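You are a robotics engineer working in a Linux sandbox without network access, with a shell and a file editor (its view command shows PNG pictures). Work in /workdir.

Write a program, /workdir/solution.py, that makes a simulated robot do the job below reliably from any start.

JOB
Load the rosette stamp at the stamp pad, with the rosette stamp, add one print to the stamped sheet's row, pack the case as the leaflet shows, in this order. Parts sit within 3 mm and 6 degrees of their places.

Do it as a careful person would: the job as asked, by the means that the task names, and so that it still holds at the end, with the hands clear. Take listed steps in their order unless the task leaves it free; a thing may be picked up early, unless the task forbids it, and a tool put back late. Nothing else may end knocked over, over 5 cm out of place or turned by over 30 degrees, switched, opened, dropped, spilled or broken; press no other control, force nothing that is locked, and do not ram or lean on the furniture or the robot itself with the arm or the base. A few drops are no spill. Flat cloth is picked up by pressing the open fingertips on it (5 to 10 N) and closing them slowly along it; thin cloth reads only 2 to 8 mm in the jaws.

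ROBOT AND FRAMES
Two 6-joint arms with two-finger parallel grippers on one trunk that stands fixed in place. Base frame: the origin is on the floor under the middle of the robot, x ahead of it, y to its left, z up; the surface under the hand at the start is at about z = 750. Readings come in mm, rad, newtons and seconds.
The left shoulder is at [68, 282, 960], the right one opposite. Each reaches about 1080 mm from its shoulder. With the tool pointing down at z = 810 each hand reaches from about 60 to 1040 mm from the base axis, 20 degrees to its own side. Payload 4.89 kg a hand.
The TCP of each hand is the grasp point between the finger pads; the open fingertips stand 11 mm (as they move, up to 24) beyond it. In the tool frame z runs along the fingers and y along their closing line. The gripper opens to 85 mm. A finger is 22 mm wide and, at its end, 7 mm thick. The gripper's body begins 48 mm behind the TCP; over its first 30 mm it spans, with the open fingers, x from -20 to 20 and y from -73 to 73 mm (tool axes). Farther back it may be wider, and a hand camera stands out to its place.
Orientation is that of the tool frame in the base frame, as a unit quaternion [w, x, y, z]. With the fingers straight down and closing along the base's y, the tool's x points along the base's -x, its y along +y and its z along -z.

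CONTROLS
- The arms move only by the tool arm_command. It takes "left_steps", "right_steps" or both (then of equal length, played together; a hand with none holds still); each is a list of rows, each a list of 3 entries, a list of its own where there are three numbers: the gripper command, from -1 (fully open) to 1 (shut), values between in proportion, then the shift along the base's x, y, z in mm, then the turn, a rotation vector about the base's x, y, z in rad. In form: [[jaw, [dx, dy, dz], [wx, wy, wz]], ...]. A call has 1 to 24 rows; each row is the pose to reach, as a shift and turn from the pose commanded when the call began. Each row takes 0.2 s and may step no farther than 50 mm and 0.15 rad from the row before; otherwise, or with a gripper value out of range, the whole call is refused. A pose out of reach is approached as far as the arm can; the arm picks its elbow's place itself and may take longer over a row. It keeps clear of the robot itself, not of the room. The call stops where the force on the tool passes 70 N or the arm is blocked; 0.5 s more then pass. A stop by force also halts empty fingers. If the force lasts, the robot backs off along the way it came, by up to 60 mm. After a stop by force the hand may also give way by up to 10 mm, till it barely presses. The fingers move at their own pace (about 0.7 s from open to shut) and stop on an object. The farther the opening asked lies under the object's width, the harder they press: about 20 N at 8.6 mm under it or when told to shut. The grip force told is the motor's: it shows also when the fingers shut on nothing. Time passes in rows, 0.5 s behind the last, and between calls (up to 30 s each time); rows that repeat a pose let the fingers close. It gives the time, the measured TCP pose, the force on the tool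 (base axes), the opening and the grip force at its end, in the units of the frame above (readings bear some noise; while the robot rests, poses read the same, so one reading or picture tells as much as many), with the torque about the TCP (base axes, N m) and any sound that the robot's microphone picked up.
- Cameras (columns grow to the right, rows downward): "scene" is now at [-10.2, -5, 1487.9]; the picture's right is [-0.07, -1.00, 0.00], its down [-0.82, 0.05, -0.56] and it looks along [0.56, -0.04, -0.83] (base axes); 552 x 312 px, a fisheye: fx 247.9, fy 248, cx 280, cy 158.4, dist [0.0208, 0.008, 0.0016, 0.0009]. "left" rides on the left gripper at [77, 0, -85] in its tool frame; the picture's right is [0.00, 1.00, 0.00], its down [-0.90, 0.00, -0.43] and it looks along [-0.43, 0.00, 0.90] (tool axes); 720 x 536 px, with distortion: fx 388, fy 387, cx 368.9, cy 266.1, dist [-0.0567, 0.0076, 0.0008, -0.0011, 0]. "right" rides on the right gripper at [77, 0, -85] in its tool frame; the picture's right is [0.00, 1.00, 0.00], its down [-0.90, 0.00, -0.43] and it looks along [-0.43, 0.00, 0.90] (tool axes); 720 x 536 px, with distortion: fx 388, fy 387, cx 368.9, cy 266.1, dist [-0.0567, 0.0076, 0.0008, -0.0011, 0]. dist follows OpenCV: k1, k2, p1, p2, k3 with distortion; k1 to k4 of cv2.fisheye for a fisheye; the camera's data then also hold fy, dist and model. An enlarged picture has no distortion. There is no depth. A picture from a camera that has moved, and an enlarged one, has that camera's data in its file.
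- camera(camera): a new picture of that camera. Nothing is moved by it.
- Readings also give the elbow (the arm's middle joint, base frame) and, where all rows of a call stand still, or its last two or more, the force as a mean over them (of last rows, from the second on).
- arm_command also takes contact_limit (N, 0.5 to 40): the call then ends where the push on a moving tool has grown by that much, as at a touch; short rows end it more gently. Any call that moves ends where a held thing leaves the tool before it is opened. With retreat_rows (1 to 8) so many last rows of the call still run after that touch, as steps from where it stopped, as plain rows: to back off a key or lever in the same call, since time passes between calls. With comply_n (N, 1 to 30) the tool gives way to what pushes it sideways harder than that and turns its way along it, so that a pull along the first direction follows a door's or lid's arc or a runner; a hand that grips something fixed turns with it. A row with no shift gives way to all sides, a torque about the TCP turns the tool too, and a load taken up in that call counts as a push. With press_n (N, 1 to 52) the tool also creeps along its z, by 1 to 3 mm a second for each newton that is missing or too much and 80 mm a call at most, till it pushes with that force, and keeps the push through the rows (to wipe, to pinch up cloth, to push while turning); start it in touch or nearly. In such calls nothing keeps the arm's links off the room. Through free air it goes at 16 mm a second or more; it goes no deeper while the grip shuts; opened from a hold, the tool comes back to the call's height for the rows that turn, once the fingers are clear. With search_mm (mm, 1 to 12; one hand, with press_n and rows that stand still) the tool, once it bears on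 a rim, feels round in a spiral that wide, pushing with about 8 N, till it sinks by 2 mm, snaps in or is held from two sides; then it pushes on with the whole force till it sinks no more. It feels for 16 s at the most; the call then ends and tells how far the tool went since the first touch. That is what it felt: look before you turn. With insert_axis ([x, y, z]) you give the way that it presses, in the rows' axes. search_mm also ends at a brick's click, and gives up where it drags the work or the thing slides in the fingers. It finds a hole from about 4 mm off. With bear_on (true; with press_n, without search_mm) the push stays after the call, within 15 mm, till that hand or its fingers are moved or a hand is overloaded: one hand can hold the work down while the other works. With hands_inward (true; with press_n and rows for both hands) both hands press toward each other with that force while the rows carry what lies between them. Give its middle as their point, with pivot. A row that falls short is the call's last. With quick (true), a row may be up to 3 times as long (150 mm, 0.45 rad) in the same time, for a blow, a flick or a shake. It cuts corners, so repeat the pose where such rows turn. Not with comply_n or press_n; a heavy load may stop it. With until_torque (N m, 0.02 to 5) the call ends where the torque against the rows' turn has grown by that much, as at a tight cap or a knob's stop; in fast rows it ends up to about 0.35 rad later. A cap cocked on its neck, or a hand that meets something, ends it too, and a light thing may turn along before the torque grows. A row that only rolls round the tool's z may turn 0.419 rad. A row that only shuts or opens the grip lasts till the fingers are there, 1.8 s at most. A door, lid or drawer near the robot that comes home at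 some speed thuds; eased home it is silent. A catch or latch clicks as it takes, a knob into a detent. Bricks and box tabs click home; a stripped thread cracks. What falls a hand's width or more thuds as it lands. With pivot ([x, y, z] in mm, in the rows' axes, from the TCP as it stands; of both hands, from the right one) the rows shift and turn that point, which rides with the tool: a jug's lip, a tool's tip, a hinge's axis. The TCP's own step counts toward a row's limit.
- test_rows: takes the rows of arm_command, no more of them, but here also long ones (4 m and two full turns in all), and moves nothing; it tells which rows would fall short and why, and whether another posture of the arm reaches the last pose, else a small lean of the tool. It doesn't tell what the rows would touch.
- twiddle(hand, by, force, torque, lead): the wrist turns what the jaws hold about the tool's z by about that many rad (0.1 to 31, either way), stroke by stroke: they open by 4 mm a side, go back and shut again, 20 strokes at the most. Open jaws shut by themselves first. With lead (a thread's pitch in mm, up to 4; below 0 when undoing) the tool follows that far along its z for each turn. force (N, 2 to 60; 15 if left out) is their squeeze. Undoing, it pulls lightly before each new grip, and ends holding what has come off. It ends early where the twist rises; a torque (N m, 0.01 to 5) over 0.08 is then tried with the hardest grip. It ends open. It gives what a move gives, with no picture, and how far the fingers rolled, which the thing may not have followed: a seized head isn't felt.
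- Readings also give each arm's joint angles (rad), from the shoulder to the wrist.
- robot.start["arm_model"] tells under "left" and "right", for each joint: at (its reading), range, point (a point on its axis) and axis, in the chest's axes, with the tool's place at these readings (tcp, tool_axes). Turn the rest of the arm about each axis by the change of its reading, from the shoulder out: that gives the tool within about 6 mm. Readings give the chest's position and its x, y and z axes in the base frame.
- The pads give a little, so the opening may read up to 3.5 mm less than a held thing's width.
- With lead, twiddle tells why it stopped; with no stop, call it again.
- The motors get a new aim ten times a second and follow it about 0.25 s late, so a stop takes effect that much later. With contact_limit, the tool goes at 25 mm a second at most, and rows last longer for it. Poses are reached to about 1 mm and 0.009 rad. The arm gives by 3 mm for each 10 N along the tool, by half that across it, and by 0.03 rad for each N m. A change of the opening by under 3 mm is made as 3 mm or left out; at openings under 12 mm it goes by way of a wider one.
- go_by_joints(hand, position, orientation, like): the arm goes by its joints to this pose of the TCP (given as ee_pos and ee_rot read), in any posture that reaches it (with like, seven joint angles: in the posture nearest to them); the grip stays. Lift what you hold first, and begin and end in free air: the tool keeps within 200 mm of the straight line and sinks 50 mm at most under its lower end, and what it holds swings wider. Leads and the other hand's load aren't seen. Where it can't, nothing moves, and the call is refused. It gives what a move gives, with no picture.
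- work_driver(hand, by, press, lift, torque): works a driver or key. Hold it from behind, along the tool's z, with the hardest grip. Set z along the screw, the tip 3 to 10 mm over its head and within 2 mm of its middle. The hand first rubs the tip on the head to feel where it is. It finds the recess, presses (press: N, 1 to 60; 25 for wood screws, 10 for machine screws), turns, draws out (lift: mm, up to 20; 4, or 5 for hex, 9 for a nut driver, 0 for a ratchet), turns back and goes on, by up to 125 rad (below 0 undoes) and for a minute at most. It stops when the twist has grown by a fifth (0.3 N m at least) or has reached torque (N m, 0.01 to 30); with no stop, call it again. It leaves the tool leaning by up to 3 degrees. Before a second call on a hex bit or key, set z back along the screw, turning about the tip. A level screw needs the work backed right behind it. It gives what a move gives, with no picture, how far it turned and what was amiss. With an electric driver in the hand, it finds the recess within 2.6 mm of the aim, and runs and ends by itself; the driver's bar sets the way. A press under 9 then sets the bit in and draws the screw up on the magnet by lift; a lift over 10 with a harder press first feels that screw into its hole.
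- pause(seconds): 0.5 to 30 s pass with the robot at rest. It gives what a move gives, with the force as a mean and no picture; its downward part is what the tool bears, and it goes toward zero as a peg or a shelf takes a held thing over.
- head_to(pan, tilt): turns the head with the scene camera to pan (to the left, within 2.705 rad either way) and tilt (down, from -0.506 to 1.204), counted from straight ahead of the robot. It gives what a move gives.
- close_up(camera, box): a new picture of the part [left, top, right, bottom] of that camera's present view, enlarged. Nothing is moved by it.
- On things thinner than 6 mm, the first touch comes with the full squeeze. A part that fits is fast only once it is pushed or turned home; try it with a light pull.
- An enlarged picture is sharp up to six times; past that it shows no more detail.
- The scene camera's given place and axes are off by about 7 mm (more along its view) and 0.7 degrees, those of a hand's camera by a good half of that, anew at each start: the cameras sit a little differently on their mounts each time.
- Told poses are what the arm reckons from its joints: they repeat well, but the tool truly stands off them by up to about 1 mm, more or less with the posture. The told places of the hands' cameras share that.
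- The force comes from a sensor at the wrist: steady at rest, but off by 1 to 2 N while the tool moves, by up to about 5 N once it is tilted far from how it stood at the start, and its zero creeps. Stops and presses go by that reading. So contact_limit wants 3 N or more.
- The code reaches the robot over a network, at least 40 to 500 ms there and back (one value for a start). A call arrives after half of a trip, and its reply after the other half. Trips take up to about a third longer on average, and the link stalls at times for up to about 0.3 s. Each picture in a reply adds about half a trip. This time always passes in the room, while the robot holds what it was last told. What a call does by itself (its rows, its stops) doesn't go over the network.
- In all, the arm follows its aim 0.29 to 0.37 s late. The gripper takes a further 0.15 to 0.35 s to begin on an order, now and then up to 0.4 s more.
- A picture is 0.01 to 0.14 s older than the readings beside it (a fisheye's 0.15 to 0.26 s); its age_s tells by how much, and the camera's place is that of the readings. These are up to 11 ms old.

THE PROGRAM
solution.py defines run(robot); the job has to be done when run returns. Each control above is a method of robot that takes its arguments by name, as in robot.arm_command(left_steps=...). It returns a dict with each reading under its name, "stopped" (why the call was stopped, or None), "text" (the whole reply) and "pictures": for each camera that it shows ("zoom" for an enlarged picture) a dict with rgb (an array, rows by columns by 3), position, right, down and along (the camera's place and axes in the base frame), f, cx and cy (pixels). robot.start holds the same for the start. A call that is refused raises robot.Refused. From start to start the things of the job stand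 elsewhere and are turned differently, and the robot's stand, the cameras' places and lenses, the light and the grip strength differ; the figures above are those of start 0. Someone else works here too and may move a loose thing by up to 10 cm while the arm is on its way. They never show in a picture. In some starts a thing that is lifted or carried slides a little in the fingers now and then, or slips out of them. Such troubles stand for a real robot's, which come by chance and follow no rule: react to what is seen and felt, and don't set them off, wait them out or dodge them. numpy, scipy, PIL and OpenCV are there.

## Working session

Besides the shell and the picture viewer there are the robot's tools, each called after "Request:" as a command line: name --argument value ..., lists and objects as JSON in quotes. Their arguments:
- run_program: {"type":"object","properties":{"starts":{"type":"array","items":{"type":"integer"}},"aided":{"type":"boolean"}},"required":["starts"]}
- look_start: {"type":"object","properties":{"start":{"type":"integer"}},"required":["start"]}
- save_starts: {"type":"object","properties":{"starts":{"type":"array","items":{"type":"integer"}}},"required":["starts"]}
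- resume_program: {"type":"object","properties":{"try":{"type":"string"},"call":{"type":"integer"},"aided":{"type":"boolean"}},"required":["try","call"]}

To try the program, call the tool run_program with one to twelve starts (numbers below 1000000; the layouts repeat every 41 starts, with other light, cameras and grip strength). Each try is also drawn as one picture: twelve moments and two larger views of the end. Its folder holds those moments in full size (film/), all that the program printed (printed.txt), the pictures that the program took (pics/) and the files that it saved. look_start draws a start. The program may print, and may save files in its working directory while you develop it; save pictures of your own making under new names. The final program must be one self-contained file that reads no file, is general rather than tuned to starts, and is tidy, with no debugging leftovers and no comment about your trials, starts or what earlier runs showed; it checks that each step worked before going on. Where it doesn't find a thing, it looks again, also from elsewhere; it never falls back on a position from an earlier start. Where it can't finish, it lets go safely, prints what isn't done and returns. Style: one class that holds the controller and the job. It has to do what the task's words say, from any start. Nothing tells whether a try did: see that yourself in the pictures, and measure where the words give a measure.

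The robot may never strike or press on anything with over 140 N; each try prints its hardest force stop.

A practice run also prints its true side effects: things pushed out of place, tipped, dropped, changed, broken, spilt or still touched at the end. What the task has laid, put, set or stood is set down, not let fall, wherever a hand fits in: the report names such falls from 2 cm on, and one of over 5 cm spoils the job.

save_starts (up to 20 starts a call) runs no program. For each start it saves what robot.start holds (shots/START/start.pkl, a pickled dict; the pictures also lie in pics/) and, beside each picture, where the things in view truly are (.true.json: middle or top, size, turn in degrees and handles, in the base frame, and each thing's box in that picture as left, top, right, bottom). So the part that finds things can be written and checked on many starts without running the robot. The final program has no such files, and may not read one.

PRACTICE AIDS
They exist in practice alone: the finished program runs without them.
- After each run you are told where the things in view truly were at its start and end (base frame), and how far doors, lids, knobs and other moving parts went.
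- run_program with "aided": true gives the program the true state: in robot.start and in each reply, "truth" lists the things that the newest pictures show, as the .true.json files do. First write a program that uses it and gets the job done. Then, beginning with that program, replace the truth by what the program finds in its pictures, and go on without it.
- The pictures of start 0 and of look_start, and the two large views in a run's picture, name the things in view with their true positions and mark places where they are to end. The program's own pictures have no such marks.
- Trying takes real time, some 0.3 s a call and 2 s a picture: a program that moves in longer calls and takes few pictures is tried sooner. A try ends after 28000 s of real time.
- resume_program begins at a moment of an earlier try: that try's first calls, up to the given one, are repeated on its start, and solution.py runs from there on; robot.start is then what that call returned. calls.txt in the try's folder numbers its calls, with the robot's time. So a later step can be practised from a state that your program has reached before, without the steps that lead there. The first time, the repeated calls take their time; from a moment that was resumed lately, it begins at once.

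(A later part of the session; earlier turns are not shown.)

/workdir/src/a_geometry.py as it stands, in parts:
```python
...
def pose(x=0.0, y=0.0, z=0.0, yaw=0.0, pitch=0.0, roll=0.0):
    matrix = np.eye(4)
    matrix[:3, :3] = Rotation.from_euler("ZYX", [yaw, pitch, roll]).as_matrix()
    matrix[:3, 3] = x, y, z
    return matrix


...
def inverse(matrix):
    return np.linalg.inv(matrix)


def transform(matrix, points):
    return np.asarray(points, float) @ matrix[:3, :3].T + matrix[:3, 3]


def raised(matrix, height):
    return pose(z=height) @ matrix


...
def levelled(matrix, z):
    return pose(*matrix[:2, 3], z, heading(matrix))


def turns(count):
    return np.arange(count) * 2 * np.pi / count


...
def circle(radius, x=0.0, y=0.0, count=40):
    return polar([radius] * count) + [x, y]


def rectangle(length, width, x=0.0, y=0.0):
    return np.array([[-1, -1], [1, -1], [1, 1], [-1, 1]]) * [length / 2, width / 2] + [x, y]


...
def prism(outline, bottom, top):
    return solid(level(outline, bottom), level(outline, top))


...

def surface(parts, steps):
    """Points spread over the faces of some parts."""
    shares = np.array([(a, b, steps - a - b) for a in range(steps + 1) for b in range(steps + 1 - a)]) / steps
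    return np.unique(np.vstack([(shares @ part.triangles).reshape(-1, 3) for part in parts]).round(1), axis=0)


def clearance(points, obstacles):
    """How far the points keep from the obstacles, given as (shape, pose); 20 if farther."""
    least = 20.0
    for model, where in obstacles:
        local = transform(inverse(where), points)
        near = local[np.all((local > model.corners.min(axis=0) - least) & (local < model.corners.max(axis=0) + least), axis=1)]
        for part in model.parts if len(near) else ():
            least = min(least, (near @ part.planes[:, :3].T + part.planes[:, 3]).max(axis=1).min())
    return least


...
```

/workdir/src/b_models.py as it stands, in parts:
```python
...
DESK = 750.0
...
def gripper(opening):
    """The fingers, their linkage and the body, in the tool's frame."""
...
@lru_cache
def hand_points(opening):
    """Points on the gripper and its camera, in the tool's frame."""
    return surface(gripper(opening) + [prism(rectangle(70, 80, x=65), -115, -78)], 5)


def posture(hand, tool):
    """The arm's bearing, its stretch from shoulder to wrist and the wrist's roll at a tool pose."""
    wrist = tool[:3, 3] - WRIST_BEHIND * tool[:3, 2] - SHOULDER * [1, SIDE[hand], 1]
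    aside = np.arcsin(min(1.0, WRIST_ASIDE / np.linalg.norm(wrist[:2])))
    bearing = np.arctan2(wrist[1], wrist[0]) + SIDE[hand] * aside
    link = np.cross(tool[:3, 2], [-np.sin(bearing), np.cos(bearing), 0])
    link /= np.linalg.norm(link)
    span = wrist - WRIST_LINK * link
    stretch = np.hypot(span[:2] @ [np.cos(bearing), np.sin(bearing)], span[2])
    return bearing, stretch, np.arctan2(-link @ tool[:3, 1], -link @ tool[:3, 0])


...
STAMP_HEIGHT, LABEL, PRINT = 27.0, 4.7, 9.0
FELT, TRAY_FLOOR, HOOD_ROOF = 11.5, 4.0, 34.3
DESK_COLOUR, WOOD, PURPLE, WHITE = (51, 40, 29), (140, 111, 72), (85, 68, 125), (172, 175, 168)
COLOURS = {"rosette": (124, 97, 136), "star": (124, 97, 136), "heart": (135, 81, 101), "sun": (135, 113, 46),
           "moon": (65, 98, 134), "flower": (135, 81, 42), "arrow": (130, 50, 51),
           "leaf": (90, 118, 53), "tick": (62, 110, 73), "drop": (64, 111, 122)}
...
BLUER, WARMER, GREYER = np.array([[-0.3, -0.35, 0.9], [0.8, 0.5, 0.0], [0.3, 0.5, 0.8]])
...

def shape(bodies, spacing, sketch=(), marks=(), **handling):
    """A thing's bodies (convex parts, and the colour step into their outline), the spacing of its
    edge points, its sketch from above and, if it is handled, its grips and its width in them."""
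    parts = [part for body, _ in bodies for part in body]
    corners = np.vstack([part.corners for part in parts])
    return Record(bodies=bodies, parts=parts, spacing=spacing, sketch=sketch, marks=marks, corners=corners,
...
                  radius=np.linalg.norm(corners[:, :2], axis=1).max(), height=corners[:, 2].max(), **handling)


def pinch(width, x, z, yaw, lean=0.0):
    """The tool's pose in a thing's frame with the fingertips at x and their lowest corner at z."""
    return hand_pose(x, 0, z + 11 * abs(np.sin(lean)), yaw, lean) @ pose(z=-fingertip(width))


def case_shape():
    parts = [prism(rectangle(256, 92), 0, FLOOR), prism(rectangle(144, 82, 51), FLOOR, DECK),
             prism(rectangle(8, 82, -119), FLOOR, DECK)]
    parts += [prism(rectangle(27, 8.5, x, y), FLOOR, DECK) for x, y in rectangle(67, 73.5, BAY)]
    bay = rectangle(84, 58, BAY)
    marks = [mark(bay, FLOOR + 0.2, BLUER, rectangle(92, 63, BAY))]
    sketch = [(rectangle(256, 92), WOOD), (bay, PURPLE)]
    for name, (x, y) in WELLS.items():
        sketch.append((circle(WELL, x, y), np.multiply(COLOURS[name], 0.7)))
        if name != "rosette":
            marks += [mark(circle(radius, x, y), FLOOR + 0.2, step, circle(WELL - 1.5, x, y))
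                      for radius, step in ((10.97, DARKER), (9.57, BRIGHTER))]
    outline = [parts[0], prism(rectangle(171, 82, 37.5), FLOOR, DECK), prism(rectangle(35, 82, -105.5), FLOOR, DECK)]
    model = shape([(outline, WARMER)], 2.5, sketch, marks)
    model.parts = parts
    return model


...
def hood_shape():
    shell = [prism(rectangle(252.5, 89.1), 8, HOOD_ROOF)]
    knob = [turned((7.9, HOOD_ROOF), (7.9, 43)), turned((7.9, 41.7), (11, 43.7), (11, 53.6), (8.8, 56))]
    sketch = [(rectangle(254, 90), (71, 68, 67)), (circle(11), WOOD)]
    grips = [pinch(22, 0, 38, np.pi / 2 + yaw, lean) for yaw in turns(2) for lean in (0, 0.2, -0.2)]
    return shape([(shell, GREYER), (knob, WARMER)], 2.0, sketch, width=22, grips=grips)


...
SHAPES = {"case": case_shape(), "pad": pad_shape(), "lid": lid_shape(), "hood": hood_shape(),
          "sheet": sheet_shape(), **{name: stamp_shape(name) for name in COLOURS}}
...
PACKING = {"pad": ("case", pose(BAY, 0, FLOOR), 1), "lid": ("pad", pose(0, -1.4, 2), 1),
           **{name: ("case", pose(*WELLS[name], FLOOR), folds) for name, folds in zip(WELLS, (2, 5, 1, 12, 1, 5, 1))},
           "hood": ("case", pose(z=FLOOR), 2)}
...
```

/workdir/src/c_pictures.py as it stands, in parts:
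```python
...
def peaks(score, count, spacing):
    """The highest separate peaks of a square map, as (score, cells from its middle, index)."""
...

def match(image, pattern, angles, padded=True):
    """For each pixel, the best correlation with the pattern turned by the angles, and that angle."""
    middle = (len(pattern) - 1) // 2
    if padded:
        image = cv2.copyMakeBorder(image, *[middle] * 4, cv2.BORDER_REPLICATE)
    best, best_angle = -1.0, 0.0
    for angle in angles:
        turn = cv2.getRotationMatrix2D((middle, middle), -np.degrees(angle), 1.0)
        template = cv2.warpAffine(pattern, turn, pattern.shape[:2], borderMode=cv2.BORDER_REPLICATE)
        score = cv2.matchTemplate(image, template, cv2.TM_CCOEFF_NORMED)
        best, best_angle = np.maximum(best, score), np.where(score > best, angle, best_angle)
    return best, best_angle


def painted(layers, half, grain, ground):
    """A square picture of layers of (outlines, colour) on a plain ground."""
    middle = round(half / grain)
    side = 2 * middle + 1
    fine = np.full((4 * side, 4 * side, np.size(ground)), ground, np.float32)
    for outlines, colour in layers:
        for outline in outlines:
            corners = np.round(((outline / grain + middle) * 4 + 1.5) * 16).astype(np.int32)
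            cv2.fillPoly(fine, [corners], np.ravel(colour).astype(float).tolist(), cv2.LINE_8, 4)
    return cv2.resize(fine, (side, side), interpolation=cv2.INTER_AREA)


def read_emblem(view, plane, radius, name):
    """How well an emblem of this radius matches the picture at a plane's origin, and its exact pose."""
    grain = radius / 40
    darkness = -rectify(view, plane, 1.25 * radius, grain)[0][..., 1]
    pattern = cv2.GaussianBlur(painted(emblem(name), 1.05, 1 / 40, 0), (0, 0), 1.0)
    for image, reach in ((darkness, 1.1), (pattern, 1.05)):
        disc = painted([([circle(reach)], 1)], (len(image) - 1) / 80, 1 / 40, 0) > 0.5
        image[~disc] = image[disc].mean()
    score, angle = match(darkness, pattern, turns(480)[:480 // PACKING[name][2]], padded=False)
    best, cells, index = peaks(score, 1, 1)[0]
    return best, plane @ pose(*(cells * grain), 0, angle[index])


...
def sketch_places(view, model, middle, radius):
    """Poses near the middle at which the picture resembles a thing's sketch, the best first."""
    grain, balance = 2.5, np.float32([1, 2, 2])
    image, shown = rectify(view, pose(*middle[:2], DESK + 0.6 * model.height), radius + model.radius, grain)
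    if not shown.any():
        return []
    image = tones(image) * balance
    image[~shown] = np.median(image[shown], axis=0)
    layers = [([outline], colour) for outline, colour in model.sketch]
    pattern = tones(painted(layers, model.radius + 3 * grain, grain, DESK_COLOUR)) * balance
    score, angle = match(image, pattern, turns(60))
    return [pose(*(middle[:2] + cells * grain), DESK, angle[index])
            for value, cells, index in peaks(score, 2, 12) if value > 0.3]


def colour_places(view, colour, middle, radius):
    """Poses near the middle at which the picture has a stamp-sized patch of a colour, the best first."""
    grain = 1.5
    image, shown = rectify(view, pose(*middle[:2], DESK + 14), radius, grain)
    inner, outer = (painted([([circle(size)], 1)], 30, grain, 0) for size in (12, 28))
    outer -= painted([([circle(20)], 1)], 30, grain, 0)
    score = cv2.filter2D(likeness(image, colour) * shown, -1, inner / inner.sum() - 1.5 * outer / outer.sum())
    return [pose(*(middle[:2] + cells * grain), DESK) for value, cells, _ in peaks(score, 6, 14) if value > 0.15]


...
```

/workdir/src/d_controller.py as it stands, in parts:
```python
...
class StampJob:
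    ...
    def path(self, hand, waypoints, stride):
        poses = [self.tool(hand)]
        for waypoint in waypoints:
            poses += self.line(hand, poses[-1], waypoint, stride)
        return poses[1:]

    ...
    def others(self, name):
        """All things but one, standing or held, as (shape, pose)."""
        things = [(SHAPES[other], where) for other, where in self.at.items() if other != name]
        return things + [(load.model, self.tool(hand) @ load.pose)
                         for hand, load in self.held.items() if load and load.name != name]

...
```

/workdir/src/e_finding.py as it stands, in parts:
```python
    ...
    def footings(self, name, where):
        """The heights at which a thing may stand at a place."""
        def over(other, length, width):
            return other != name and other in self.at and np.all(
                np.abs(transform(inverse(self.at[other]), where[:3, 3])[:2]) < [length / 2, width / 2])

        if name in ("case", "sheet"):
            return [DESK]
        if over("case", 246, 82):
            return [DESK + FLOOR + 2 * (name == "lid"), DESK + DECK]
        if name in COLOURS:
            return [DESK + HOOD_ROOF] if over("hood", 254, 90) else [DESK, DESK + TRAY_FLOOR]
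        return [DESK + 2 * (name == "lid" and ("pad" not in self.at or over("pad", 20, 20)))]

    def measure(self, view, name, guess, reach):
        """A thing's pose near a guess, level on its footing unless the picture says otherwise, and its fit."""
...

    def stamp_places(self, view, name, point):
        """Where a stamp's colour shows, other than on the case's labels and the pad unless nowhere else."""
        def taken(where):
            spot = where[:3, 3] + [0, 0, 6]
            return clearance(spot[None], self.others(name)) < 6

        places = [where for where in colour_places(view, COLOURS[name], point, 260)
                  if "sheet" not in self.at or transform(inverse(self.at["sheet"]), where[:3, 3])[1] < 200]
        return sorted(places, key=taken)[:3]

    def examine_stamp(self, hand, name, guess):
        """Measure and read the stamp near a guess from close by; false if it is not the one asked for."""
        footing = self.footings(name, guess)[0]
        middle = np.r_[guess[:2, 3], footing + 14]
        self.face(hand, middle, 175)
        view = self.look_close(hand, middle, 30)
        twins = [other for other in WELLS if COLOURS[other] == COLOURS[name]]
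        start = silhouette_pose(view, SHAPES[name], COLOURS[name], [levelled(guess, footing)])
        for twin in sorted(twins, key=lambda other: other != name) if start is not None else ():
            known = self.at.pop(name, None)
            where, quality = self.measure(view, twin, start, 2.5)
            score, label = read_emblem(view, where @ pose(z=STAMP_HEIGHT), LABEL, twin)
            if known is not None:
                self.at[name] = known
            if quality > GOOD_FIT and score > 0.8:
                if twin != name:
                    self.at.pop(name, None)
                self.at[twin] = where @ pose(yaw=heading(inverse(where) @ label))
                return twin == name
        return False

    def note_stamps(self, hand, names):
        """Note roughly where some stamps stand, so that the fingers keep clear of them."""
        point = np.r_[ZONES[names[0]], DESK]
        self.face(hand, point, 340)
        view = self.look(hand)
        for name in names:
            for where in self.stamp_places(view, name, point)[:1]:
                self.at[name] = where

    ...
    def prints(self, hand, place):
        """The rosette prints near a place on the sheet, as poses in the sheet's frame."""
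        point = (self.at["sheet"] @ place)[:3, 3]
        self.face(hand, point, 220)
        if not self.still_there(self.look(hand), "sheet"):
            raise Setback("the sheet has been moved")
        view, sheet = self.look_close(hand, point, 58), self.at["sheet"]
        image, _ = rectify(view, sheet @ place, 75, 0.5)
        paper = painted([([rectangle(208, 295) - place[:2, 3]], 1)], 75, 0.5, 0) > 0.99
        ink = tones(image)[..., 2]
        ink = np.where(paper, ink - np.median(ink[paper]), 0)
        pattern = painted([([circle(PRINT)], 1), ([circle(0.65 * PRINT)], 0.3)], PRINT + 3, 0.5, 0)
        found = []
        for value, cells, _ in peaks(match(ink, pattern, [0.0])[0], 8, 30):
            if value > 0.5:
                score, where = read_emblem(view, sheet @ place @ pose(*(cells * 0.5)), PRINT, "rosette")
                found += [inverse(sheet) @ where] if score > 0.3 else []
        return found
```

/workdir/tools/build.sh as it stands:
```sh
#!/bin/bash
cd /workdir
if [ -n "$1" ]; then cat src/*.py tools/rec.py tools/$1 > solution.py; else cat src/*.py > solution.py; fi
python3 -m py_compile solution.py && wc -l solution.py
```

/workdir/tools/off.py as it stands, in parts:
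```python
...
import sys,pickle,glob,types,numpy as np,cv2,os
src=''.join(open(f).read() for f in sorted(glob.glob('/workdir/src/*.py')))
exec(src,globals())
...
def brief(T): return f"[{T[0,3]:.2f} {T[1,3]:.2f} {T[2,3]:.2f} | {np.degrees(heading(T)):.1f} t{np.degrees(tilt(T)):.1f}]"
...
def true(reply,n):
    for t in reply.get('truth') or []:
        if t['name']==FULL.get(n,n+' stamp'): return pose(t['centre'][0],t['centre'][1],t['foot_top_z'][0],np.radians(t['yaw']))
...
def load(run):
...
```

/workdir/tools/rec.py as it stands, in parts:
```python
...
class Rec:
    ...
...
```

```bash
s=s.replace("    return Record(bodies=bodies, parts=parts, spacing=spacing, sketch=sketch, marks=marks, corners=corners,\n","    return Record(bodies=bodies, parts=parts, spacing=spacing, sketch=sketch, marks=marks, corners=corners,\n                  skin=surface(parts, 1 if len(corners) > 100 else 12),\n")
open('/workdir/src/b_models.py','w').write(s)
EOF
cat > tools/rec.py <<'EOF'


# ======== practice only ========
import pickle, time, traceback
np.set_printoptions(precision=2,suppress=True,linewidth=200)
class Rec:
    def __init__(s,robot):
        s.r=robot; s.start=robot.start; s.Refused=robot.Refused; s.log=[('start',{},s.strip(robot.start))]; s.T={}; s.tr(robot.start); s.snaps={}; s.job=None
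    def strip(s,r):
        r=dict(r); r['pictures']={k:{a:(b if a!='rgb' else cv2.imencode('.png',b,[cv2.IMWRITE_PNG_COMPRESSION,1])[1]) for a,b in p.items()} for k,p in r.get('pictures',{}).items()}; return r
    def tr(s,r):
        for t in r.get('truth') or []: s.T[t['name']]=t
    def __getattr__(s,n):
        def f(**k):
            s.snaps[len(s.log)]=snap(s.job)
            r=getattr(s.r,n)(**k); s.log.append((n,k,s.strip(r))); s.tr(r)
            if r.get('stopped') and 'as much as was asked' not in r['stopped']: print(f'   #{len(s.log)-1} STOP',r['stopped'])
            if 'heard' in r.get('text','') or 'sound' in r.get('text',''): print(f'   #{len(s.log)-1} SOUND',[l for l in r['text'].split('\n') if 'heard' in l or 'sound' in l])
            return r
        return f
    def save(s): pickle.dump((s.log,s.snaps),open('log.pkl','wb'))
    def true(s,n):
        t=s.T.get({'case':'stamp case','pad':'stamp pad','lid':'stamp pad lid','hood':'clear hood'}.get(n,n+' stamp'))
        return '' if t is None else f"true {t['centre'][:2]} {t['foot_top_z'][0]} {t['yaw']} t{t['tilt']}"
def snap(j):
    d={k:v for k,v in vars(j).items() if k not in('robot','state','lens','held')}
    d['held']={h:l and (l.name,l.pose.copy()) for h,l in j.held.items()}
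    return pickle.dumps(d)
def restore(j,blob):
    d=pickle.loads(blob); d['held']={h:l and Record(name=l[0],model=SHAPES[l[0]],pose=l[1]) for h,l in d['held'].items()}; vars(j).update(d)
def brief(T): return f"[{T[0,3]:.1f} {T[1,3]:.1f} {T[2,3]:.1f} | {np.degrees(heading(T)):.1f} t{np.degrees(tilt(T)):.1f}]"
def fmt(x):
    if isinstance(x,np.ndarray) and x.shape==(4,4): return brief(x)
    if isinstance(x,(float,np.floating)): return f'{x:.2f}'
    if isinstance(x,(tuple,list)): return '('+' '.join(fmt(y) for y in x)+')'
    return str(x)
def traced(robot):
    R=Rec(robot); j=StampJob(R); R.job=j
    def say(*a): print(f"#{len(R.log)-1} t{j.state['time']:.0f}",*a,flush=True)
    def hook(n,after):
        f=getattr(j,n)
        def g(*a,**k):
            r=f(*a,**k); after(r,*a,**k); return r
        setattr(j,n,g)
    last={}
    def onfit(r,v,n,*a): last[n]=r
    hook('fit',onfit)
    hook('calibrate',lambda r,h:say('calib',h,j.optics[h][:3],j.optics[h][3:]*1000,brief(j.at['case'])))
    for m in('examine','examine_stamp'): hook(m,lambda r,h,n,g:say('exam',n,r,brief(j.at[n]) if r else 'guess '+brief(g),fmt(last.get(n,[0,0])[1]),R.true(n)))
    hook('still_there',lambda r,v,n:say(' still',n,r,fmt(last[n]),R.true(n)))
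    hook('choose_grip',lambda r,h,n,s:say('grip',h,n,None if r is None else (np.degrees(Rotation.from_matrix((r@DOWNWARD)[:3,:3]).as_euler('ZYX')).round(),r[:3,3].round())))
    hook('prints',lambda r,h,p:say('prints',fmt(r)))
    hook('free_spot',lambda r,*a:say('spot',fmt(r)))
    f0=j.inspect_hold
    def ih(h):
        l=j.held[h]; p=l.pose.copy(); f0(h); d=l.pose@inverse(p); say(' hold',l.name,(l.pose[:3,3]-p[:3,3]),np.degrees(Rotation.from_matrix(d[:3,:3]).as_rotvec()),fmt(last[l.name][1]),j.opening(h))
    j.inspect_hold=ih
    def onhover(r,h,*a): last['seat']=r
    hook('hover',onhover)
    def onfeel(r,h,*w,**k):
        if j.held[h]: say(' feel',r,j.tool(h)[:3,3]-last['seat'][:3,3],np.array(j.state[h+'_ft_force']))
    hook('feel',onfeel)
    def onplace(r,n):
        b,p,f=PACKING[n]; e=inverse(j.at[b]@p)@j.at[n]; say('PLACED',n,r,e[:3,3],fmt(np.degrees(wrap(heading(e),2*np.pi/f))),fmt(np.degrees(tilt(e))))
    hook('in_place',onplace)
    hook('press',lambda r,h,b,*a:say('pressed',b,[round(x[2][h+'_ft_force'][2],1) for x in R.log[-7:] if x[0]=='arm_command']))
    return R,j
EOF
cat > tools/all.py <<'EOF'
def run(robot):
    R,j=traced(robot); t0=time.time()
    try: j.work()
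    except Exception: traceback.print_exc(file=__import__('sys').stdout)
    finally: R.save(); print('real',round(time.time()-t0),'cpu',round(time.process_time()))
EOF
sed -i 's/^    if isinstance(extra,dict) and .left. in extra: j.mount=extra/    if isinstance(extra,dict) and "left" in extra: j.optics={h:np.r_[T[:3,3],Rotation.from_matrix(T[:3,:3]).as_rotvec(),0] for h,T in extra.items()}/; /elif isinstance(extra,dict) and .mount. in extra/d' tools/off.py
python3 - <<'EOF'
s=open('/workdir/tools/off.py').read()
s=s.replace("def mk(r=r,a=a,st=dict(j.state),n=n):\n                j.state=dict(st);","def mk(r=r,a=a,st=dict(j.state),n=n,k=k):\n                if k in extra: restore(j,extra[k])\n                j.state=dict(st);")
s+='''def restore(j,blob):
    d=pickle.loads(blob); d['held']={h:l and Record(name=l[0],model=SHAPES[l[0]],pose=l[1]) for h,l in d['held'].items()}; vars(j).update(d)
'''
open('/workdir/tools/off.py','w').write(s)
EOF
tools/build.sh all.py
cat > /tmp/a8.py <<'EOF'
import sys,time; sys.path.insert(0,'/workdir/tools')
from off import *
j,log,V,_=load('011_start0'); K=list(V); S=log[0][2]
v=V[K[20]](); g=pose(3,-4)@levelled(true(S,'rosette'),750); t=time.time()
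p=silhouette_pose(v,SHAPES['rosette'],COLOURS['rosette'],[g]); print(brief(p),time.time()-t); w,q=j.measure(v,'rosette',p,2.5); print(brief(w),q,read_emblem(v,w@pose(z=27),LABEL,'rosette')[0],time.time()-t)
v=V[K[0]](); t=time.time()
for n in('case','hood'): print(n,[brief(x) for x in sketch_places(v,SHAPES[n],np.array([600,-240]),200)],time.time()-t)
for n in COLOURS: print(n,[x[:2,3].round() for x in colour_places(v,COLOURS[n],np.array([800,-240]),260)],true(S,n) is not None and true(S,n)[:2,3])
for i in (5,6,7,14): v=V[K[i]](); w,q=j.measure(v,'hood',pose(3,2)@true(S,'hood'),7); print(brief(w),q)
for i in (22,23,28,29): 
    v=V[K[i]](); n='lid' if i<28 else 'pad'
    for f in(0,np.pi): w,q=j.measure(v,n,pose(3,2)@true(S,n)@pose(yaw=f+.04),7); print(n,brief(w),q)
for n in ('case','hood','lid','pad','rosette','star','heart','sun','moon'): j.at[n]=true(S,n)
j.at['sheet']=pose(772,9,750,-np.pi/2); j.print_place=pose(-14,133)
for h,n in(('left','star'),('right','heart'),('right','sun'),('right','hood'),('left','rosette')):
    t=time.time(); g=j.choose_grip(h,n,j.stations(n)); print(n,g is not None and np.degrees(Rotation.from_matrix((g@DOWNWARD)[:3,:3]).as_euler('ZYX')).round(),time.time()-t)
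print({n:len(m.skin) for n,m in SHAPES.items()},len(hand_points(22)))
EOF
python3 /tmp/a8.py
```

```text
1221 solution.py
[869.32 141.06 750.00 | -109.0 t0.0] 0.031464576721191406
[869.65 141.43 750.25 | -108.7 t0.0] 1.0 0.9297833 0.25501394271850586
case ['[560.00 -235.00 750.00 | -84.0 t0.0]', '[530.00 -232.50 750.00 | -108.0 t0.0]'] 0.6833834648132324
hood ['[697.50 -472.50 750.00 | -18.0 t0.0]', '[710.00 5.00 750.00 | -132.0 t0.0]'] 1.419832468032837
rosette [array([ 581., -237.]), array([ 584., -272.]), array([ 574., -196.]), array([ 569., -136.])] [869. 141.]
star [array([ 581., -237.]), array([ 584., -272.]), array([ 574., -196.]), array([ 569., -136.])] [627. 168.]
heart [array([ 878., -198.]), array([ 587., -304.]), array([ 581., -238.]), array([ 584., -272.])] [ 880. -197.]
sun [array([ 868., -243.]), array([ 590., -338.])] [ 870. -243.]
moon [array([ 864., -285.]), array([ 540., -242.]), array([ 815., -321.])] [ 867. -284.]
flower [array([ 836., -194.]), array([ 542., -278.]), array([ 725., -248.]), array([ 540., -108.]), array([ 836., -405.]), array([ 917., -220.])] [ 838. -193.]
arrow [array([ 818., -278.]), array([ 544., -308.]), array([ 864., -404.]), array([ 912., -396.]), array([ 892., -398.])] [ 822. -278.]
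leaf [array([ 822., -240.])] [ 826. -239.]
tick [array([ 857., -330.])] [ 860. -330.]
drop [array([ 815., -321.]), array([ 866., -285.]), array([ 540., -242.])] [ 817. -321.]
[706.40 -248.28 749.89 | -82.6 t0.0] 0.9378238341968912
[706.92 -248.37 750.07 | -82.6 t0.0] 0.849754280986941
[706.33 -248.12 750.20 | -82.5 t0.0] 0.7968631626191771
[707.08 -247.96 749.83 | -82.6 t0.0] 0.7949744905044828
lid [817.21 233.55 752.45 | -59.2 t0.0] 0.9718881360220034
lid [816.95 233.40 752.43 | 120.9 t0.0] 0.7891891891891892
lid [817.86 233.09 751.96 | -59.2 t0.0] 0.9668674698795181
lid [817.78 232.82 751.77 | 120.8 t0.0] 0.7399509590053818
pad [818.26 233.78 749.49 | -58.8 t0.0] 0.8619153674832962
pad [817.90 233.57 750.05 | 121.2 t0.0] 0.5864564653937907
pad [818.84 233.34 750.31 | -58.8 t0.0] 0.8809980806142035
pad [818.93 233.65 750.54 | 121.2 t0.0] 0.5832540215486419
star [45.  0.  0.] 0.06922292709350586
heart [75. -0.  0.] 0.027504444122314453
sun [105.  -0.  -0.] 0.15457820892333984
hood [90. -0.  0.] 0.004401445388793945
rosette [60. -0.  0.] 0.0403444766998291
{'case': 2598, 'pad': 9388, 'lid': 3940, 'hood': 248, 'sheet': 342, 'rosette': 280, 'star': 280, 'heart': 280, 'sun': 280, 'moon': 280, 'flower': 280, 'arrow': 280, 'leaf': 280, 'tick': 280, 'drop': 280} 1216
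```

```bash
cd /workdir && cat > tools/ed.py <<'EOF'
import glob
def rep(old,new,count=1):
    hits=[f for f in sorted(glob.glob('/workdir/src/*.py')) if old in open(f).read()]
    assert len(hits)==1,(hits,old); s=open(hits[0]).read(); assert count==0 or s.count(old)==count,(s.count(old),old); open(hits[0],'w').write(s.replace(old,new))
def block(start,end,new):
    "replace from start up to (not including) end; end None = end of file"
    hits=[f for f in sorted(glob.glob('/workdir/src/*.py')) if start in open(f).read()]
    assert len(hits)==1,(hits,start); s=open(hits[0]).read(); a=s.index(start); b=len(s) if end is None else s.index(end,a+1); open(hits[0],'w').write(s[:a]+new+s[b:])
EOF
cd tools && python3 - <<'EOF'
from ed import *
block("def surface(","def clearance",'''def surface(parts, spacing):
    """The corners of some parts, and points spread over their faces."""
    points = []
    for triangle in np.vstack([part.triangles for part in parts]):
        steps = int(np.linalg.norm(np.ptp(triangle, axis=0)) / spacing) + 1
        shares = [(a, b, steps - a - b) for a in range(steps + 1) for b in range(steps + 1 - a)]
        points.extend(np.array(shares) / steps @ triangle)
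    kept = np.unique(np.round(np.array(points) / spacing), axis=0, return_index=True)[1]
    return np.vstack([np.array(points)[kept]] + [part.corners for part in parts])


''')
block("def hand_points","def posture",'''def hand_points(opening):
    """Points on the gripper and its camera, in the tool's frame."""
    body, *fingers = gripper(opening)
    return np.vstack([surface(fingers, 4), surface([body, prism(rectangle(70, 80, x=65), -115, -78)], 10)])


''')
block("def shape(","def pinch",'''def shape(bodies, spacing, sketch=(), marks=(), parts=None, **handling):
    """A thing: the bodies that give its outline (convex parts, and the colour step into them), the spacing
    of its edge points, its sketch from above, its solid parts and, if it is handled, its grips and width."""
    parts = parts or [part for body, _ in bodies for part in body]
    corners = np.vstack([part.corners for part in parts])
    return Record(bodies=bodies, spacing=spacing, sketch=sketch, marks=marks, parts=parts, corners=corners,
                  skin=surface(parts, 10) if handling else None, height=corners[:, 2].max(),
                  radius=np.linalg.norm(corners[:, :2], axis=1).max(), **handling)


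''')
rep('''    model = shape([(outline, WARMER)], 2.5, sketch, marks)
    model.parts = parts
    return model
''','''    return shape([(outline, WARMER)], 2.5, sketch, marks, parts)
''')
rep("    return shape([(shell, GREYER), (knob, WARMER)], 2.0, sketch, width=22, grips=grips)","    parts = [prism(rectangle(254, 90), 0, HOOD_ROOF)] + knob\n    return shape([(shell, GREYER), (knob, WARMER)], 2.0, sketch, parts=parts, width=22, grips=grips)")
rep("def colour_places(view, colour, middle, radius):","def colour_places(view, colour, middle, radius, height=14):")
rep("pose(*middle[:2], DESK + 14), radius, grain)","pose(*middle[:2], DESK + height), radius, grain)")
rep('''    score, angle = match(image, pattern, turns(60))
    return [pose(*(middle[:2] + cells * grain), DESK, angle[index])
            for value, cells, index in peaks(score, 2, 12) if value > 0.3]''','''    score, angle = match(image, pattern, turns(90), padded=False)
    return [(value, pose(*(middle[:2] + cells * grain), DESK, angle[index])) for value, cells, index in peaks(score, 2, 12)]''')
rep("radius + model.radius, grain)\n    if not","radius + model.radius + 3 * grain, grain)\n    if not")
rep('''"""Poses near the middle at which the picture resembles a thing's sketch, the best first."""''','''"""The two poses near the middle at which the picture most resembles a thing's sketch, with their scores."""''')
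rep('''            if name in COLOURS:
                guesses = self.stamp_places(view, name, point)
            else:
                guesses = sketch_places(view, SHAPES[name], point, 200)
            for guess in guesses:''','''            for guess in self.guesses(view, name, point):''')
block("    def stamp_places","    def examine_stamp",'''    def guesses(self, view, name, point):
        """The likeliest poses of a thing in a wide picture of what lies round a point."""
        if name in COLOURS:
            places = [where for where in colour_places(view, COLOURS[name], point, 260)
                      if "sheet" not in self.at or transform(inverse(self.at["sheet"]), where[:3, 3])[1] < 200]
            return sorted(places, key=lambda where: clearance(raised(where, 6)[None, :3, 3], self.others(name)) < 6)[:3]
        areas = [(point, 220)]
        if name == "hood":
            areas = [(knob[:3, 3], 2.5) for knob in colour_places(view, WOOD, point, 260, height=50)]
        found = [place for middle, radius in areas for place in sketch_places(view, SHAPES[name], middle, radius)]
        return [where for score, where in sorted(found, key=lambda place: -place[0])[:3] if score > 0.2]

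''')
rep("self.stamp_places(view, name, point)[:1]","self.guesses(view, name, point)[:1]")
EOF
cd .. && cat > /tmp/a8.py <<'EOF'
import sys,time; t=time.time(); sys.path.insert(0,'/workdir/tools')
from off import *
print(time.time()-t)
j,log,V,_=load('011_start0'); K=list(V); S=log[0][2]
for k in (0,2,11):
  v=V[K[k]]()
  for n in('case','hood'): t=time.time(); print(n,[brief(x) for x in j.guesses(v,n,np.array([650,-240]))],time.time()-t)
  print([(x[:2,3].round(),[round(float(s),2) for s,_ in sketch_places(v,SHAPES['hood'],x[:3,3],2.5)]) for x in colour_places(v,WOOD,np.array([700,-240]),260,50)])
t=time.time();print({n:len(m.skin) for n,m in SHAPES.items() if m.skin is not None},len(hand_points(22)),time.time()-t)
EOF
python3 /tmp/a8.py; tools/build.sh all.py
```

```text
0.5728664398193359
case ['[560.00 -235.00 750.00 | -84.0 t0.0]', '[530.00 -232.50 750.00 | -104.0 t0.0]'] 0.7085144519805908
hood ['[704.50 -249.00 750.00 | -84.0 t0.0]', '[751.00 -249.50 750.00 | 140.0 t0.0]', '[553.00 -254.00 750.00 | -88.0 t0.0]'] 1.1490533351898193
[(array([ 706., -249.]), [0.42, -1.0]), (array([ 553., -225.]), [0.23, -1.0]), (array([ 556., -256.]), [0.23, -1.0]), (array([ 778., -500.]), [0.26, -1.0]), (array([ 559., -286.]), [0.11, -1.0]), (array([ 752., -252.]), [0.32, -1.0])]
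case ['[560.00 -235.00 750.00 | -84.0 t0.0]', '[530.00 -232.50 750.00 | -108.0 t0.0]'] 0.7150871753692627
hood ['[707.00 -251.50 750.00 | 100.0 t0.0]'] 1.1903505325317383
[(array([ 706., -249.]), [0.33, -1.0]), (array([ 564., -320.]), [0.07, -1.0]), (array([ 847., -150.]), [-0.06, -1.0]), (array([ 440., -116.]), [0.05, -1.0]), (array([ 744., -208.]), [0.14, -1.0]), (array([ 558., -234.]), [0.1, -1.0])]
case ['[560.00 -235.00 750.00 | -84.0 t0.0]', '[530.00 -232.50 750.00 | -108.0 t0.0]'] 0.6548449993133545
hood ['[704.00 -246.50 750.00 | 96.0 t0.0]'] 1.1714379787445068
[(array([ 704., -249.]), [0.31, -1.0]), (array([ 550., -230.]), [0.13, -1.0]), (array([ 566., -411.]), [0.16, -1.0]), (array([ 772., -398.]), [0.05, -1.0]), (array([ 744., -176.]), [0.15, -1.0]), (array([ 577., -177.]), [0.19, -1.0])]
{'pad': 214, 'lid': 141, 'hood': 1012, 'rosette': 308, 'star': 308, 'heart': 308, 'sun': 308, 'moon': 308, 'flower': 308, 'arrow': 308, 'leaf': 308, 'tick': 308, 'drop': 308} 2085 0.012810707092285156
1223 solution.py
```

```bash
cd /workdir/tools && python3 - <<'EOF'
from ed import *
block("def match(","def painted",'''def match(image, pattern, mask, angles):
    """For each place of a square pattern in the image, its best correlation when turned by the angles, and that angle."""
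    middle = (len(pattern) - 1) // 2
    best, best_angle = -1.0, 0.0
    for angle in angles:
        turn = cv2.getRotationMatrix2D((middle, middle), -np.degrees(angle), 1.0)
        template, counted = (cv2.warpAffine(layer, turn, mask.shape, borderMode=cv2.BORDER_REPLICATE)
                             for layer in (pattern, mask))
        score = cv2.matchTemplate(image, template, cv2.TM_CCOEFF_NORMED, mask=(counted > 0.5).astype(np.uint8))
        score[~(np.abs(score) <= 1)] = 0
        best, best_angle = np.maximum(best, score), np.where(score > best, angle, best_angle)
    return best, best_angle


''')
rep('''    for image, reach in ((darkness, 1.1), (pattern, 1.05)):
        disc = painted([([circle(reach)], 1)], (len(image) - 1) / 80, 1 / 40, 0) > 0.5
        image[~disc] = image[disc].mean()
    score, angle = match(darkness, pattern, turns(480)[:480 // PACKING[name][2]], padded=False)
''','''    disc = painted([([circle(1.05)], 1)], 1.05, 1 / 40, 0)
    score, angle = match(darkness, pattern, disc, turns(360)[:360 // PACKING[name][2]])
''')
rep('''    score, angle = match(image, pattern, turns(90), padded=False)
''','''    mask = cv2.dilate(painted([([model.sketch[0][0]], 1)], model.radius + 3 * grain, grain, 0), np.ones((7, 7)))
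    score, angle = match(image, pattern, mask, turns(72))
''')
rep("grain, balance = 2.5, np.float32([1, 2, 2])","grain, balance = 3.0, np.float32([1, 2, 2])")
rep("(knob[:3, 3], 2.5)","(knob[:3, 3], 3)")
rep("match(ink, pattern, [0.0])[0]","match(ink, pattern, np.ones_like(pattern), [0.0])[0]")
rep("ink = np.where(paper, ink - np.median(ink[paper]), 0)","ink = np.where(paper, ink, np.median(ink[paper]))")
EOF
cd .. && cat >> /tmp/a8.py <<'EOF'
for i,n in((16,'star'),(20,'rosette'),(21,'rosette')):
  v=V[K[i]](); w,q=j.measure(v,n,levelled(true(S,n),750),2.5); t=time.time(); print(fmt([read_emblem(v,w@pose(z=27),LABEL,m) for m in('star','rosette','heart')]),time.time()-t)
v=V[K[11]](); print(fmt(sketch_places(v,SHAPES['sheet'],np.array([750,0]),220)))
EOF
cat >> tools/off.py <<'EOF'
def fmt(x):
    if isinstance(x,np.ndarray) and x.shape==(4,4): return brief(x)
    if isinstance(x,(float,np.floating)): return f'{x:.2f}'
    if isinstance(x,(tuple,list)): return '('+' '.join(fmt(y) for y in x)+')'
    return str(x)
EOF
python3 /tmp/a8.py; tools/build.sh all.py
```

```text
0.5992450714111328
case ['[560.00 -234.00 750.00 | -85.0 t0.0]', '[548.00 -99.00 750.00 | 95.0 t0.0]'] 1.8060481548309326
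hood ['[704.00 -249.00 750.00 | -85.0 t0.0]', '[555.50 -228.00 750.00 | 95.0 t0.0]', '[555.50 -259.50 750.00 | -85.0 t0.0]'] 3.17153263092041
[(array([ 706., -249.]), [0.71, -1.0]), (array([ 553., -225.]), [0.35, -1.0]), (array([ 556., -256.]), [0.34, -1.0]), (array([ 778., -500.]), [0.17, -1.0]), (array([ 559., -286.]), [0.2, -1.0]), (array([ 752., -252.]), [0.16, -1.0])]
case ['[560.00 -234.00 750.00 | -85.0 t0.0]', '[548.00 -99.00 750.00 | 95.0 t0.0]'] 1.678887128829956
hood ['[704.00 -252.00 750.00 | -80.0 t0.0]', '[560.00 -231.00 750.00 | -85.0 t0.0]'] 3.383632183074951
[(array([ 706., -249.]), [0.41, -1.0]), (array([ 564., -320.]), [0.15, -1.0]), (array([ 847., -150.]), [0.01, -1.0]), (array([ 440., -116.]), [0.21, -1.0]), (array([ 744., -208.]), [0.13, -1.0]), (array([ 558., -234.]), [0.26, -1.0])]
case ['[560.00 -234.00 750.00 | -85.0 t0.0]', '[548.00 -99.00 750.00 | 95.0 t0.0]'] 1.446317434310913
hood ['[554.00 -229.50 750.00 | 100.0 t0.0]', '[707.00 -249.00 750.00 | -80.0 t0.0]'] 2.96201753616333
[(array([ 704., -249.]), [0.28, -1.0]), (array([ 550., -230.]), [0.28, -1.0]), (array([ 566., -411.]), [0.09, -1.0]), (array([ 772., -398.]), [0.01, -1.0]), (array([ 744., -176.]), [0.12, -1.0]), (array([ 577., -177.]), [0.13, -1.0])]
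{'pad': 214, 'lid': 141, 'hood': 1012, 'rosette': 308, 'star': 308, 'heart': 308, 'sun': 308, 'moon': 308, 'flower': 308, 'arrow': 308, 'leaf': 308, 'tick': 308, 'drop': 308} 2085 0.012686491012573242
((0.98 [627.31 169.02 777.08 | -60.0 t0.0]) (0.38 [627.31 169.02 777.08 | 119.0 t0.0]) (0.76 [627.31 169.02 777.08 | 47.0 t0.0])) 1.5808923244476318
((0.32 [869.76 141.40 777.25 | -108.7 t0.0]) (0.93 [869.76 141.40 777.25 | 70.3 t0.0]) (0.25 [869.76 141.40 777.25 | 101.3 t0.0])) 1.694563865661621
((0.33 [870.29 140.67 777.10 | -109.1 t0.0]) (0.97 [870.18 140.71 777.10 | -109.1 t0.0]) (0.27 [870.18 140.71 777.10 | -152.1 t0.0])) 1.599327564239502
((0.31 [753.00 -126.00 750.00 | -170.0 t0.0]) (0.31 [531.00 201.00 750.00 | -40.0 t0.0]))
1222 solution.py
```

```bash
cd /workdir/tools && python3 - <<'EOF'
from ed import *
block('''        areas = [(point, 220)]''','''    def examine_stamp''','''        if name == "hood":
            knobs = colour_places(view, WOOD, point, 260, height=50)[:3]
            return [where for knob in knobs for where in sketch_places(view, SHAPES[name], knob[:3, 3], 3)[:1]]
        return sketch_places(view, SHAPES[name], point, 200)

''')
rep("return [(value, pose(*(middle[:2] + cells * grain), DESK, angle[index])) for value, cells, index in peaks(score, 2, 12)]","""return [pose(*(middle[:2] + cells * grain), DESK, angle[index])
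            for value, cells, index in peaks(score, 2, 12) if value > 0.2]""")
rep('''"""The two poses near the middle at which the picture most resembles a thing's sketch, with their scores."""''','''"""Poses near the middle at which the picture resembles a thing's sketch, the best first."""''')
EOF
cd .. && tools/build.sh all.py
```

```text
1222 solution.py
```

Request:
run_program --starts '[0]' --aided true

```text
start 0: the program ran to its end; ended at 0 s after 0 calls; force stops 0; side effects: none; picture: runs/012_start0/film.png
truly, at the start (base frame, mm): rosette stamp middle [869.0, 141.0, 763.0], turned -109.0 degrees; stamp pad middle [818.0, 233.0, 757.0], turned -59.0 degrees; stamped sheet middle [772.0, 9.0, 750.0], its own corners [[624.0, 115.0, 750.0], [623.0, -95.0, 750.0], [920.0, -96.0, 750.0], [921.0, 114.0, 750.0]], 100% lying open; stamp case middle [561.0, -235.0, 756.0], turned -85.0 degrees; stamp pad lid middle [817.0, 233.0, 758.0], turned -59.0 degrees; star stamp middle [627.0, 168.0, 763.0], turned -60.0 degrees; heart stamp middle [880.0, -197.0, 767.0], turned -70.0 degrees; sun stamp middle [870.0, -243.0, 767.0], turned -106.0 degrees; moon stamp middle [867.0, -284.0, 767.0], turned -77.0 degrees; flower stamp middle [838.0, -193.0, 767.0], turned -70.0 degrees; arrow stamp middle [822.0, -278.0, 767.0], turned -87.0 degrees; clear hood middle [706.0, -248.0, 778.0], turned -82.0 degrees; invoice middle [705.0, -475.0, 750.0], its own corners [[596.0, -407.0, 750.0], [604.0, -555.0, 750.0], [814.0, -544.0, 750.0], [806.0, -396.0, 750.0]], 100% lying open; drop stamp middle [817.0, -321.0, 767.0], turned -121.0 degrees; tick stamp middle [860.0, -330.0, 767.0], turned -100.0 degrees; leaf stamp middle [826.0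, -239.0, 767.0], turned -73.0 degrees
truly, at the end (base frame, mm): rosette stamp middle [869.0, 141.0, 763.0], turned -109.0 degrees; stamp pad middle [818.0, 233.0, 757.0], turned -59.0 degrees; stamped sheet middle [772.0, 9.0, 750.0], its own corners [[624.0, 115.0, 750.0], [623.0, -95.0, 750.0], [920.0, -96.0, 750.0], [921.0, 114.0, 750.0]], 100% lying open; stamp case middle [561.0, -235.0, 756.0], turned -85.0 degrees; stamp pad lid middle [817.0, 233.0, 758.0], turned -59.0 degrees; star stamp middle [627.0, 168.0, 763.0], turned -60.0 degrees; heart stamp middle [880.0, -197.0, 767.0], turned -70.0 degrees; sun stamp middle [870.0, -243.0, 767.0], turned -106.0 degrees; moon stamp middle [867.0, -284.0, 767.0], turned -77.0 degrees; flower stamp middle [838.0, -193.0, 767.0], turned -70.0 degrees; arrow stamp middle [822.0, -278.0, 767.0], turned -87.0 degrees; clear hood middle [706.0, -248.0, 778.0], turned -82.0 degrees; invoice middle [705.0, -475.0, 750.0], its own corners [[596.0, -407.0, 750.0], [604.0, -555.0, 750.0], [814.0, -544.0, 750.0], [806.0, -396.0, 750.0]], 100% lying open; drop stamp middle [817.0, -321.0, 767.0], turned -121.0 degrees; tick stamp middle [860.0, -330.0, 767.0], turned -100.0 degrees; leaf stamp middle [826.0, -239.0, 767.0], turned -73.0 degrees
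Traceback (most recent call last):
  File "solution.py", line 1220, in run
    try: j.work()
         ~~~~~~^^
  File "solution.py", line 1140, in work
    self.survey()
    ~~~~~~~~~~~^^
  File "solution.py", line 1130, in survey
    self.persist(self.calibrate, "right")
    ~~~~~~~~~~~~^^^^^^^^^^^^^^^^^^^^^^^^^
  File "solution.py", line 1054, in persist
    return step(*arguments)
  File "solution.py", line 1193, in g
    r=f(*a,**k); after(r,*a,**k); return r
  File "solution.py", line 735, in calibrate
    self.find(hand, "case", exact=False)
    ~~~~~~~~~^^^^^^^^^^^^^^^^^^^^^^^^^^^
  File "solution.py", line 809, in find
    self.face(hand, point, 340, 0.7 * (number % 2))
    ~~~~~~~~~^^^^^^^^^^^^^^^^^^^^^^^^^^^^^^^^^^^^^^
  File "solution.py", line 709, in face
    self.travel(hand, target)
    ~~~~~~~~~~~^^^^^^^^^^^^^^
  File "solution.py", line 651, in travel
    self.rest("left" if hand == "right" else "right")
    ~~~~~~~~~^^^^^^^^^^^^^^^^^^^^^^^^^^^^^^^^^^^^^^^^
  File "solution.py", line 662, in rest
    self.cross(hand, hand_pose(*RESTS[hand]), TRAVEL_HEIGHT)
    ~~~~~~~~~~^^^^^^^^^^^^^^^^^^^^^^^^^^^^^^^^^^^^^^^^^^^^^^
  File "solution.py", line 657, in cross
    self.move(hand, up, up, over, over, target, stride=30.0 if self.held[hand] else 45.0)
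    ~~~~~~~~~^^^^^^^^^^^^^^^^^^^^^^^^^^^^^^^^^^^^^^^^^^^^^^^^^^^^^^^^^^^^^^^^^^^^^^^^^^^^
  File "solution.py", line 638, in move
    if not self.play(hand, self.path(hand, waypoints, stride)):
           ~~~~~~~~~^^^^^^^^^^^^^^^^^^^^^^^^^^^^^^^^^^^^^^^^^^
  File "solution.py", line 602, in play
    self.state.update(self.robot.arm_command(**{f"{hand}_steps": rows}, **options))
                      ~~~~~~~~~~~~~~~~~~~~~~^^^^^^^^^^^^^^^^^^^^^^^^^^^^^^^^^^^^^^
  File "solution.py", line 1165, in f
    s.snaps[len(s.log)]=snap(s.job)
                        ~~~~^^^^^^^
  File "solution.py", line 1178, in snap
    return pickle.dumps(d)
           ~~~~~~~~~~~~^^^
AttributeError: Can't get local object 'traced.<locals>.hook.<locals>.g'
real 0 cpu 1
```

```bash
cd /workdir && python3 - <<'EOF'
s=open('tools/rec.py').read()
s=s.replace("if k not in('robot','state','lens','held')}","if k not in('robot','state','lens','held') and not callable(v)}")
s=s.replace("class Rec:","TRACE=open('trace.txt','w'); _print=print\ndef note(*a,**k): _print(*a,file=TRACE,flush=True)\ndef print(*a,**k): _print(*a,**k); note('>>',*a)\nclass Rec:")
s=s.replace("print(f'   #{len(s.log)-1} S","note(f'   #{len(s.log)-1} S").replace('def say(*a): print(','def say(*a): note(')
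open('tools/rec.py','w').write(s)
EOF
tools/build.sh all.py
```

```text
1225 solution.py
```

Request:
run_program --starts '[0]' --aided true

```text
start 0: the program ran to its end; ended at 779 s after 375 calls; force stops 0; side effects: pad lid is still touched; lilac stamp is still touched; picture: runs/013_start0/film.png
truly, at the start (base frame, mm): rosette stamp middle [869.0, 141.0, 763.0], turned -109.0 degrees; stamp pad middle [818.0, 233.0, 757.0], turned -59.0 degrees; stamped sheet middle [772.0, 9.0, 750.0], its own corners [[624.0, 115.0, 750.0], [623.0, -95.0, 750.0], [920.0, -96.0, 750.0], [921.0, 114.0, 750.0]], 100% lying open; stamp case middle [561.0, -235.0, 756.0], turned -85.0 degrees; stamp pad lid middle [817.0, 233.0, 758.0], turned -59.0 degrees; star stamp middle [627.0, 168.0, 763.0], turned -60.0 degrees; heart stamp middle [880.0, -197.0, 767.0], turned -70.0 degrees; sun stamp middle [870.0, -243.0, 767.0], turned -106.0 degrees; moon stamp middle [867.0, -284.0, 767.0], turned -77.0 degrees; flower stamp middle [838.0, -193.0, 767.0], turned -70.0 degrees; arrow stamp middle [822.0, -278.0, 767.0], turned -87.0 degrees; clear hood middle [706.0, -248.0, 778.0], turned -82.0 degrees; invoice middle [705.0, -475.0, 750.0], its own corners [[596.0, -407.0, 750.0], [604.0, -555.0, 750.0], [814.0, -544.0, 750.0], [806.0, -396.0, 750.0]], 100% lying open; drop stamp middle [817.0, -321.0, 767.0], turned -121.0 degrees; tick stamp middle [860.0, -330.0, 767.0], turned -100.0 degrees; leaf stamp middle [826.0, -239.0, 767.0], turned -73.0 degrees
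truly, at the end (base frame, mm): rosette stamp middle [817.0, 233.0, 805.0], turned -59.0 degrees; stamp pad middle [555.0, -168.0, 763.0], turned -85.0 degrees; stamped sheet middle [772.0, 9.0, 750.0], its own corners [[624.0, 115.0, 750.0], [622.0, -95.0, 750.0], [919.0, -97.0, 750.0], [921.0, 113.0, 750.0]], 100% lying open; stamp case middle [561.0, -235.0, 756.0], turned -85.0 degrees; stamp pad lid middle [476.0, -607.0, 901.0], turned -60.0 degrees; heart stamp middle [880.0, -197.0, 767.0], turned -70.0 degrees; sun stamp middle [870.0, -243.0, 767.0], turned -106.0 degrees; moon stamp middle [867.0, -284.0, 767.0], turned -77.0 degrees; flower stamp middle [838.0, -193.0, 767.0], turned -70.0 degrees; arrow stamp middle [822.0, -278.0, 767.0], turned -87.0 degrees; clear hood middle [706.0, -248.0, 778.0], turned -82.0 degrees; rocker blotter middle [630.0, -665.0, 778.0], turned -84.0 degrees; phrase stamp middle [730.0, -635.0, 794.0], turned -95.0 degrees; phrase stamp wheel middle [730.0, -639.0, 762.0], turned to 0.0 degrees (shut 0.0, open 270.0); steel chase middle [1078.0, 321.0, 757.0], turned -118.0 degrees; felt pen middle [728.0, -766.0, 757.0], turned -10.0 degrees
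truly, parts that move: red ink pad lid turns from 0 (shut) to 125 (open) degrees: -0 at the start, -0 to -0 on the way, -0 at the end; phrase stamp wheel turns from 0 (shut) to 270 (open) degrees: 0 at the start, 0 to 0 on the way, 0 at the end
the pad is nowhere to be seen; trying again
the pad is nowhere to be seen; trying again
the pad is nowhere to be seen; trying again
the pad is nowhere to be seen; trying again
the pad is nowhere to be seen
Traceback (most recent call last):
  File "solution.py", line 1223, in run
    try: j.work()
         ~~~~~~^^
  File "solution.py", line 1148, in work
    self.persist(self.pack, "left" if name in ("rosette", "star") else "right", name)
    ~~~~~~~~~~~~^^^^^^^^^^^^^^^^^^^^^^^^^^^^^^^^^^^^^^^^^^^^^^^^^^^^^^^^^^^^^^^^^^^^^
  File "solution.py", line 1054, in persist
    return step(*arguments)
  File "solution.py", line 1124, in pack
    self.put(hand, *self.stations(name)[0])
    ~~~~~~~~^^^^^^^^^^^^^^^^^^^^^^^^^^^^^^^
  File "solution.py", line 1014, in put
    seat = self.hover(hand, base, places)
  File "solution.py", line 1196, in g
    r=f(*a,**k); after(r,*a,**k); return r
  File "solution.py", line 1006, in hover
    self.find(hand, base)
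    ~~~~~~~~~^^^^^^^^^^^^
  File "solution.py", line 818, in find
    raise Setback(f"the {name} is nowhere to be seen")
<run_path>.Setback: the pad is nowhere to be seen
real 1916 cpu 69
```

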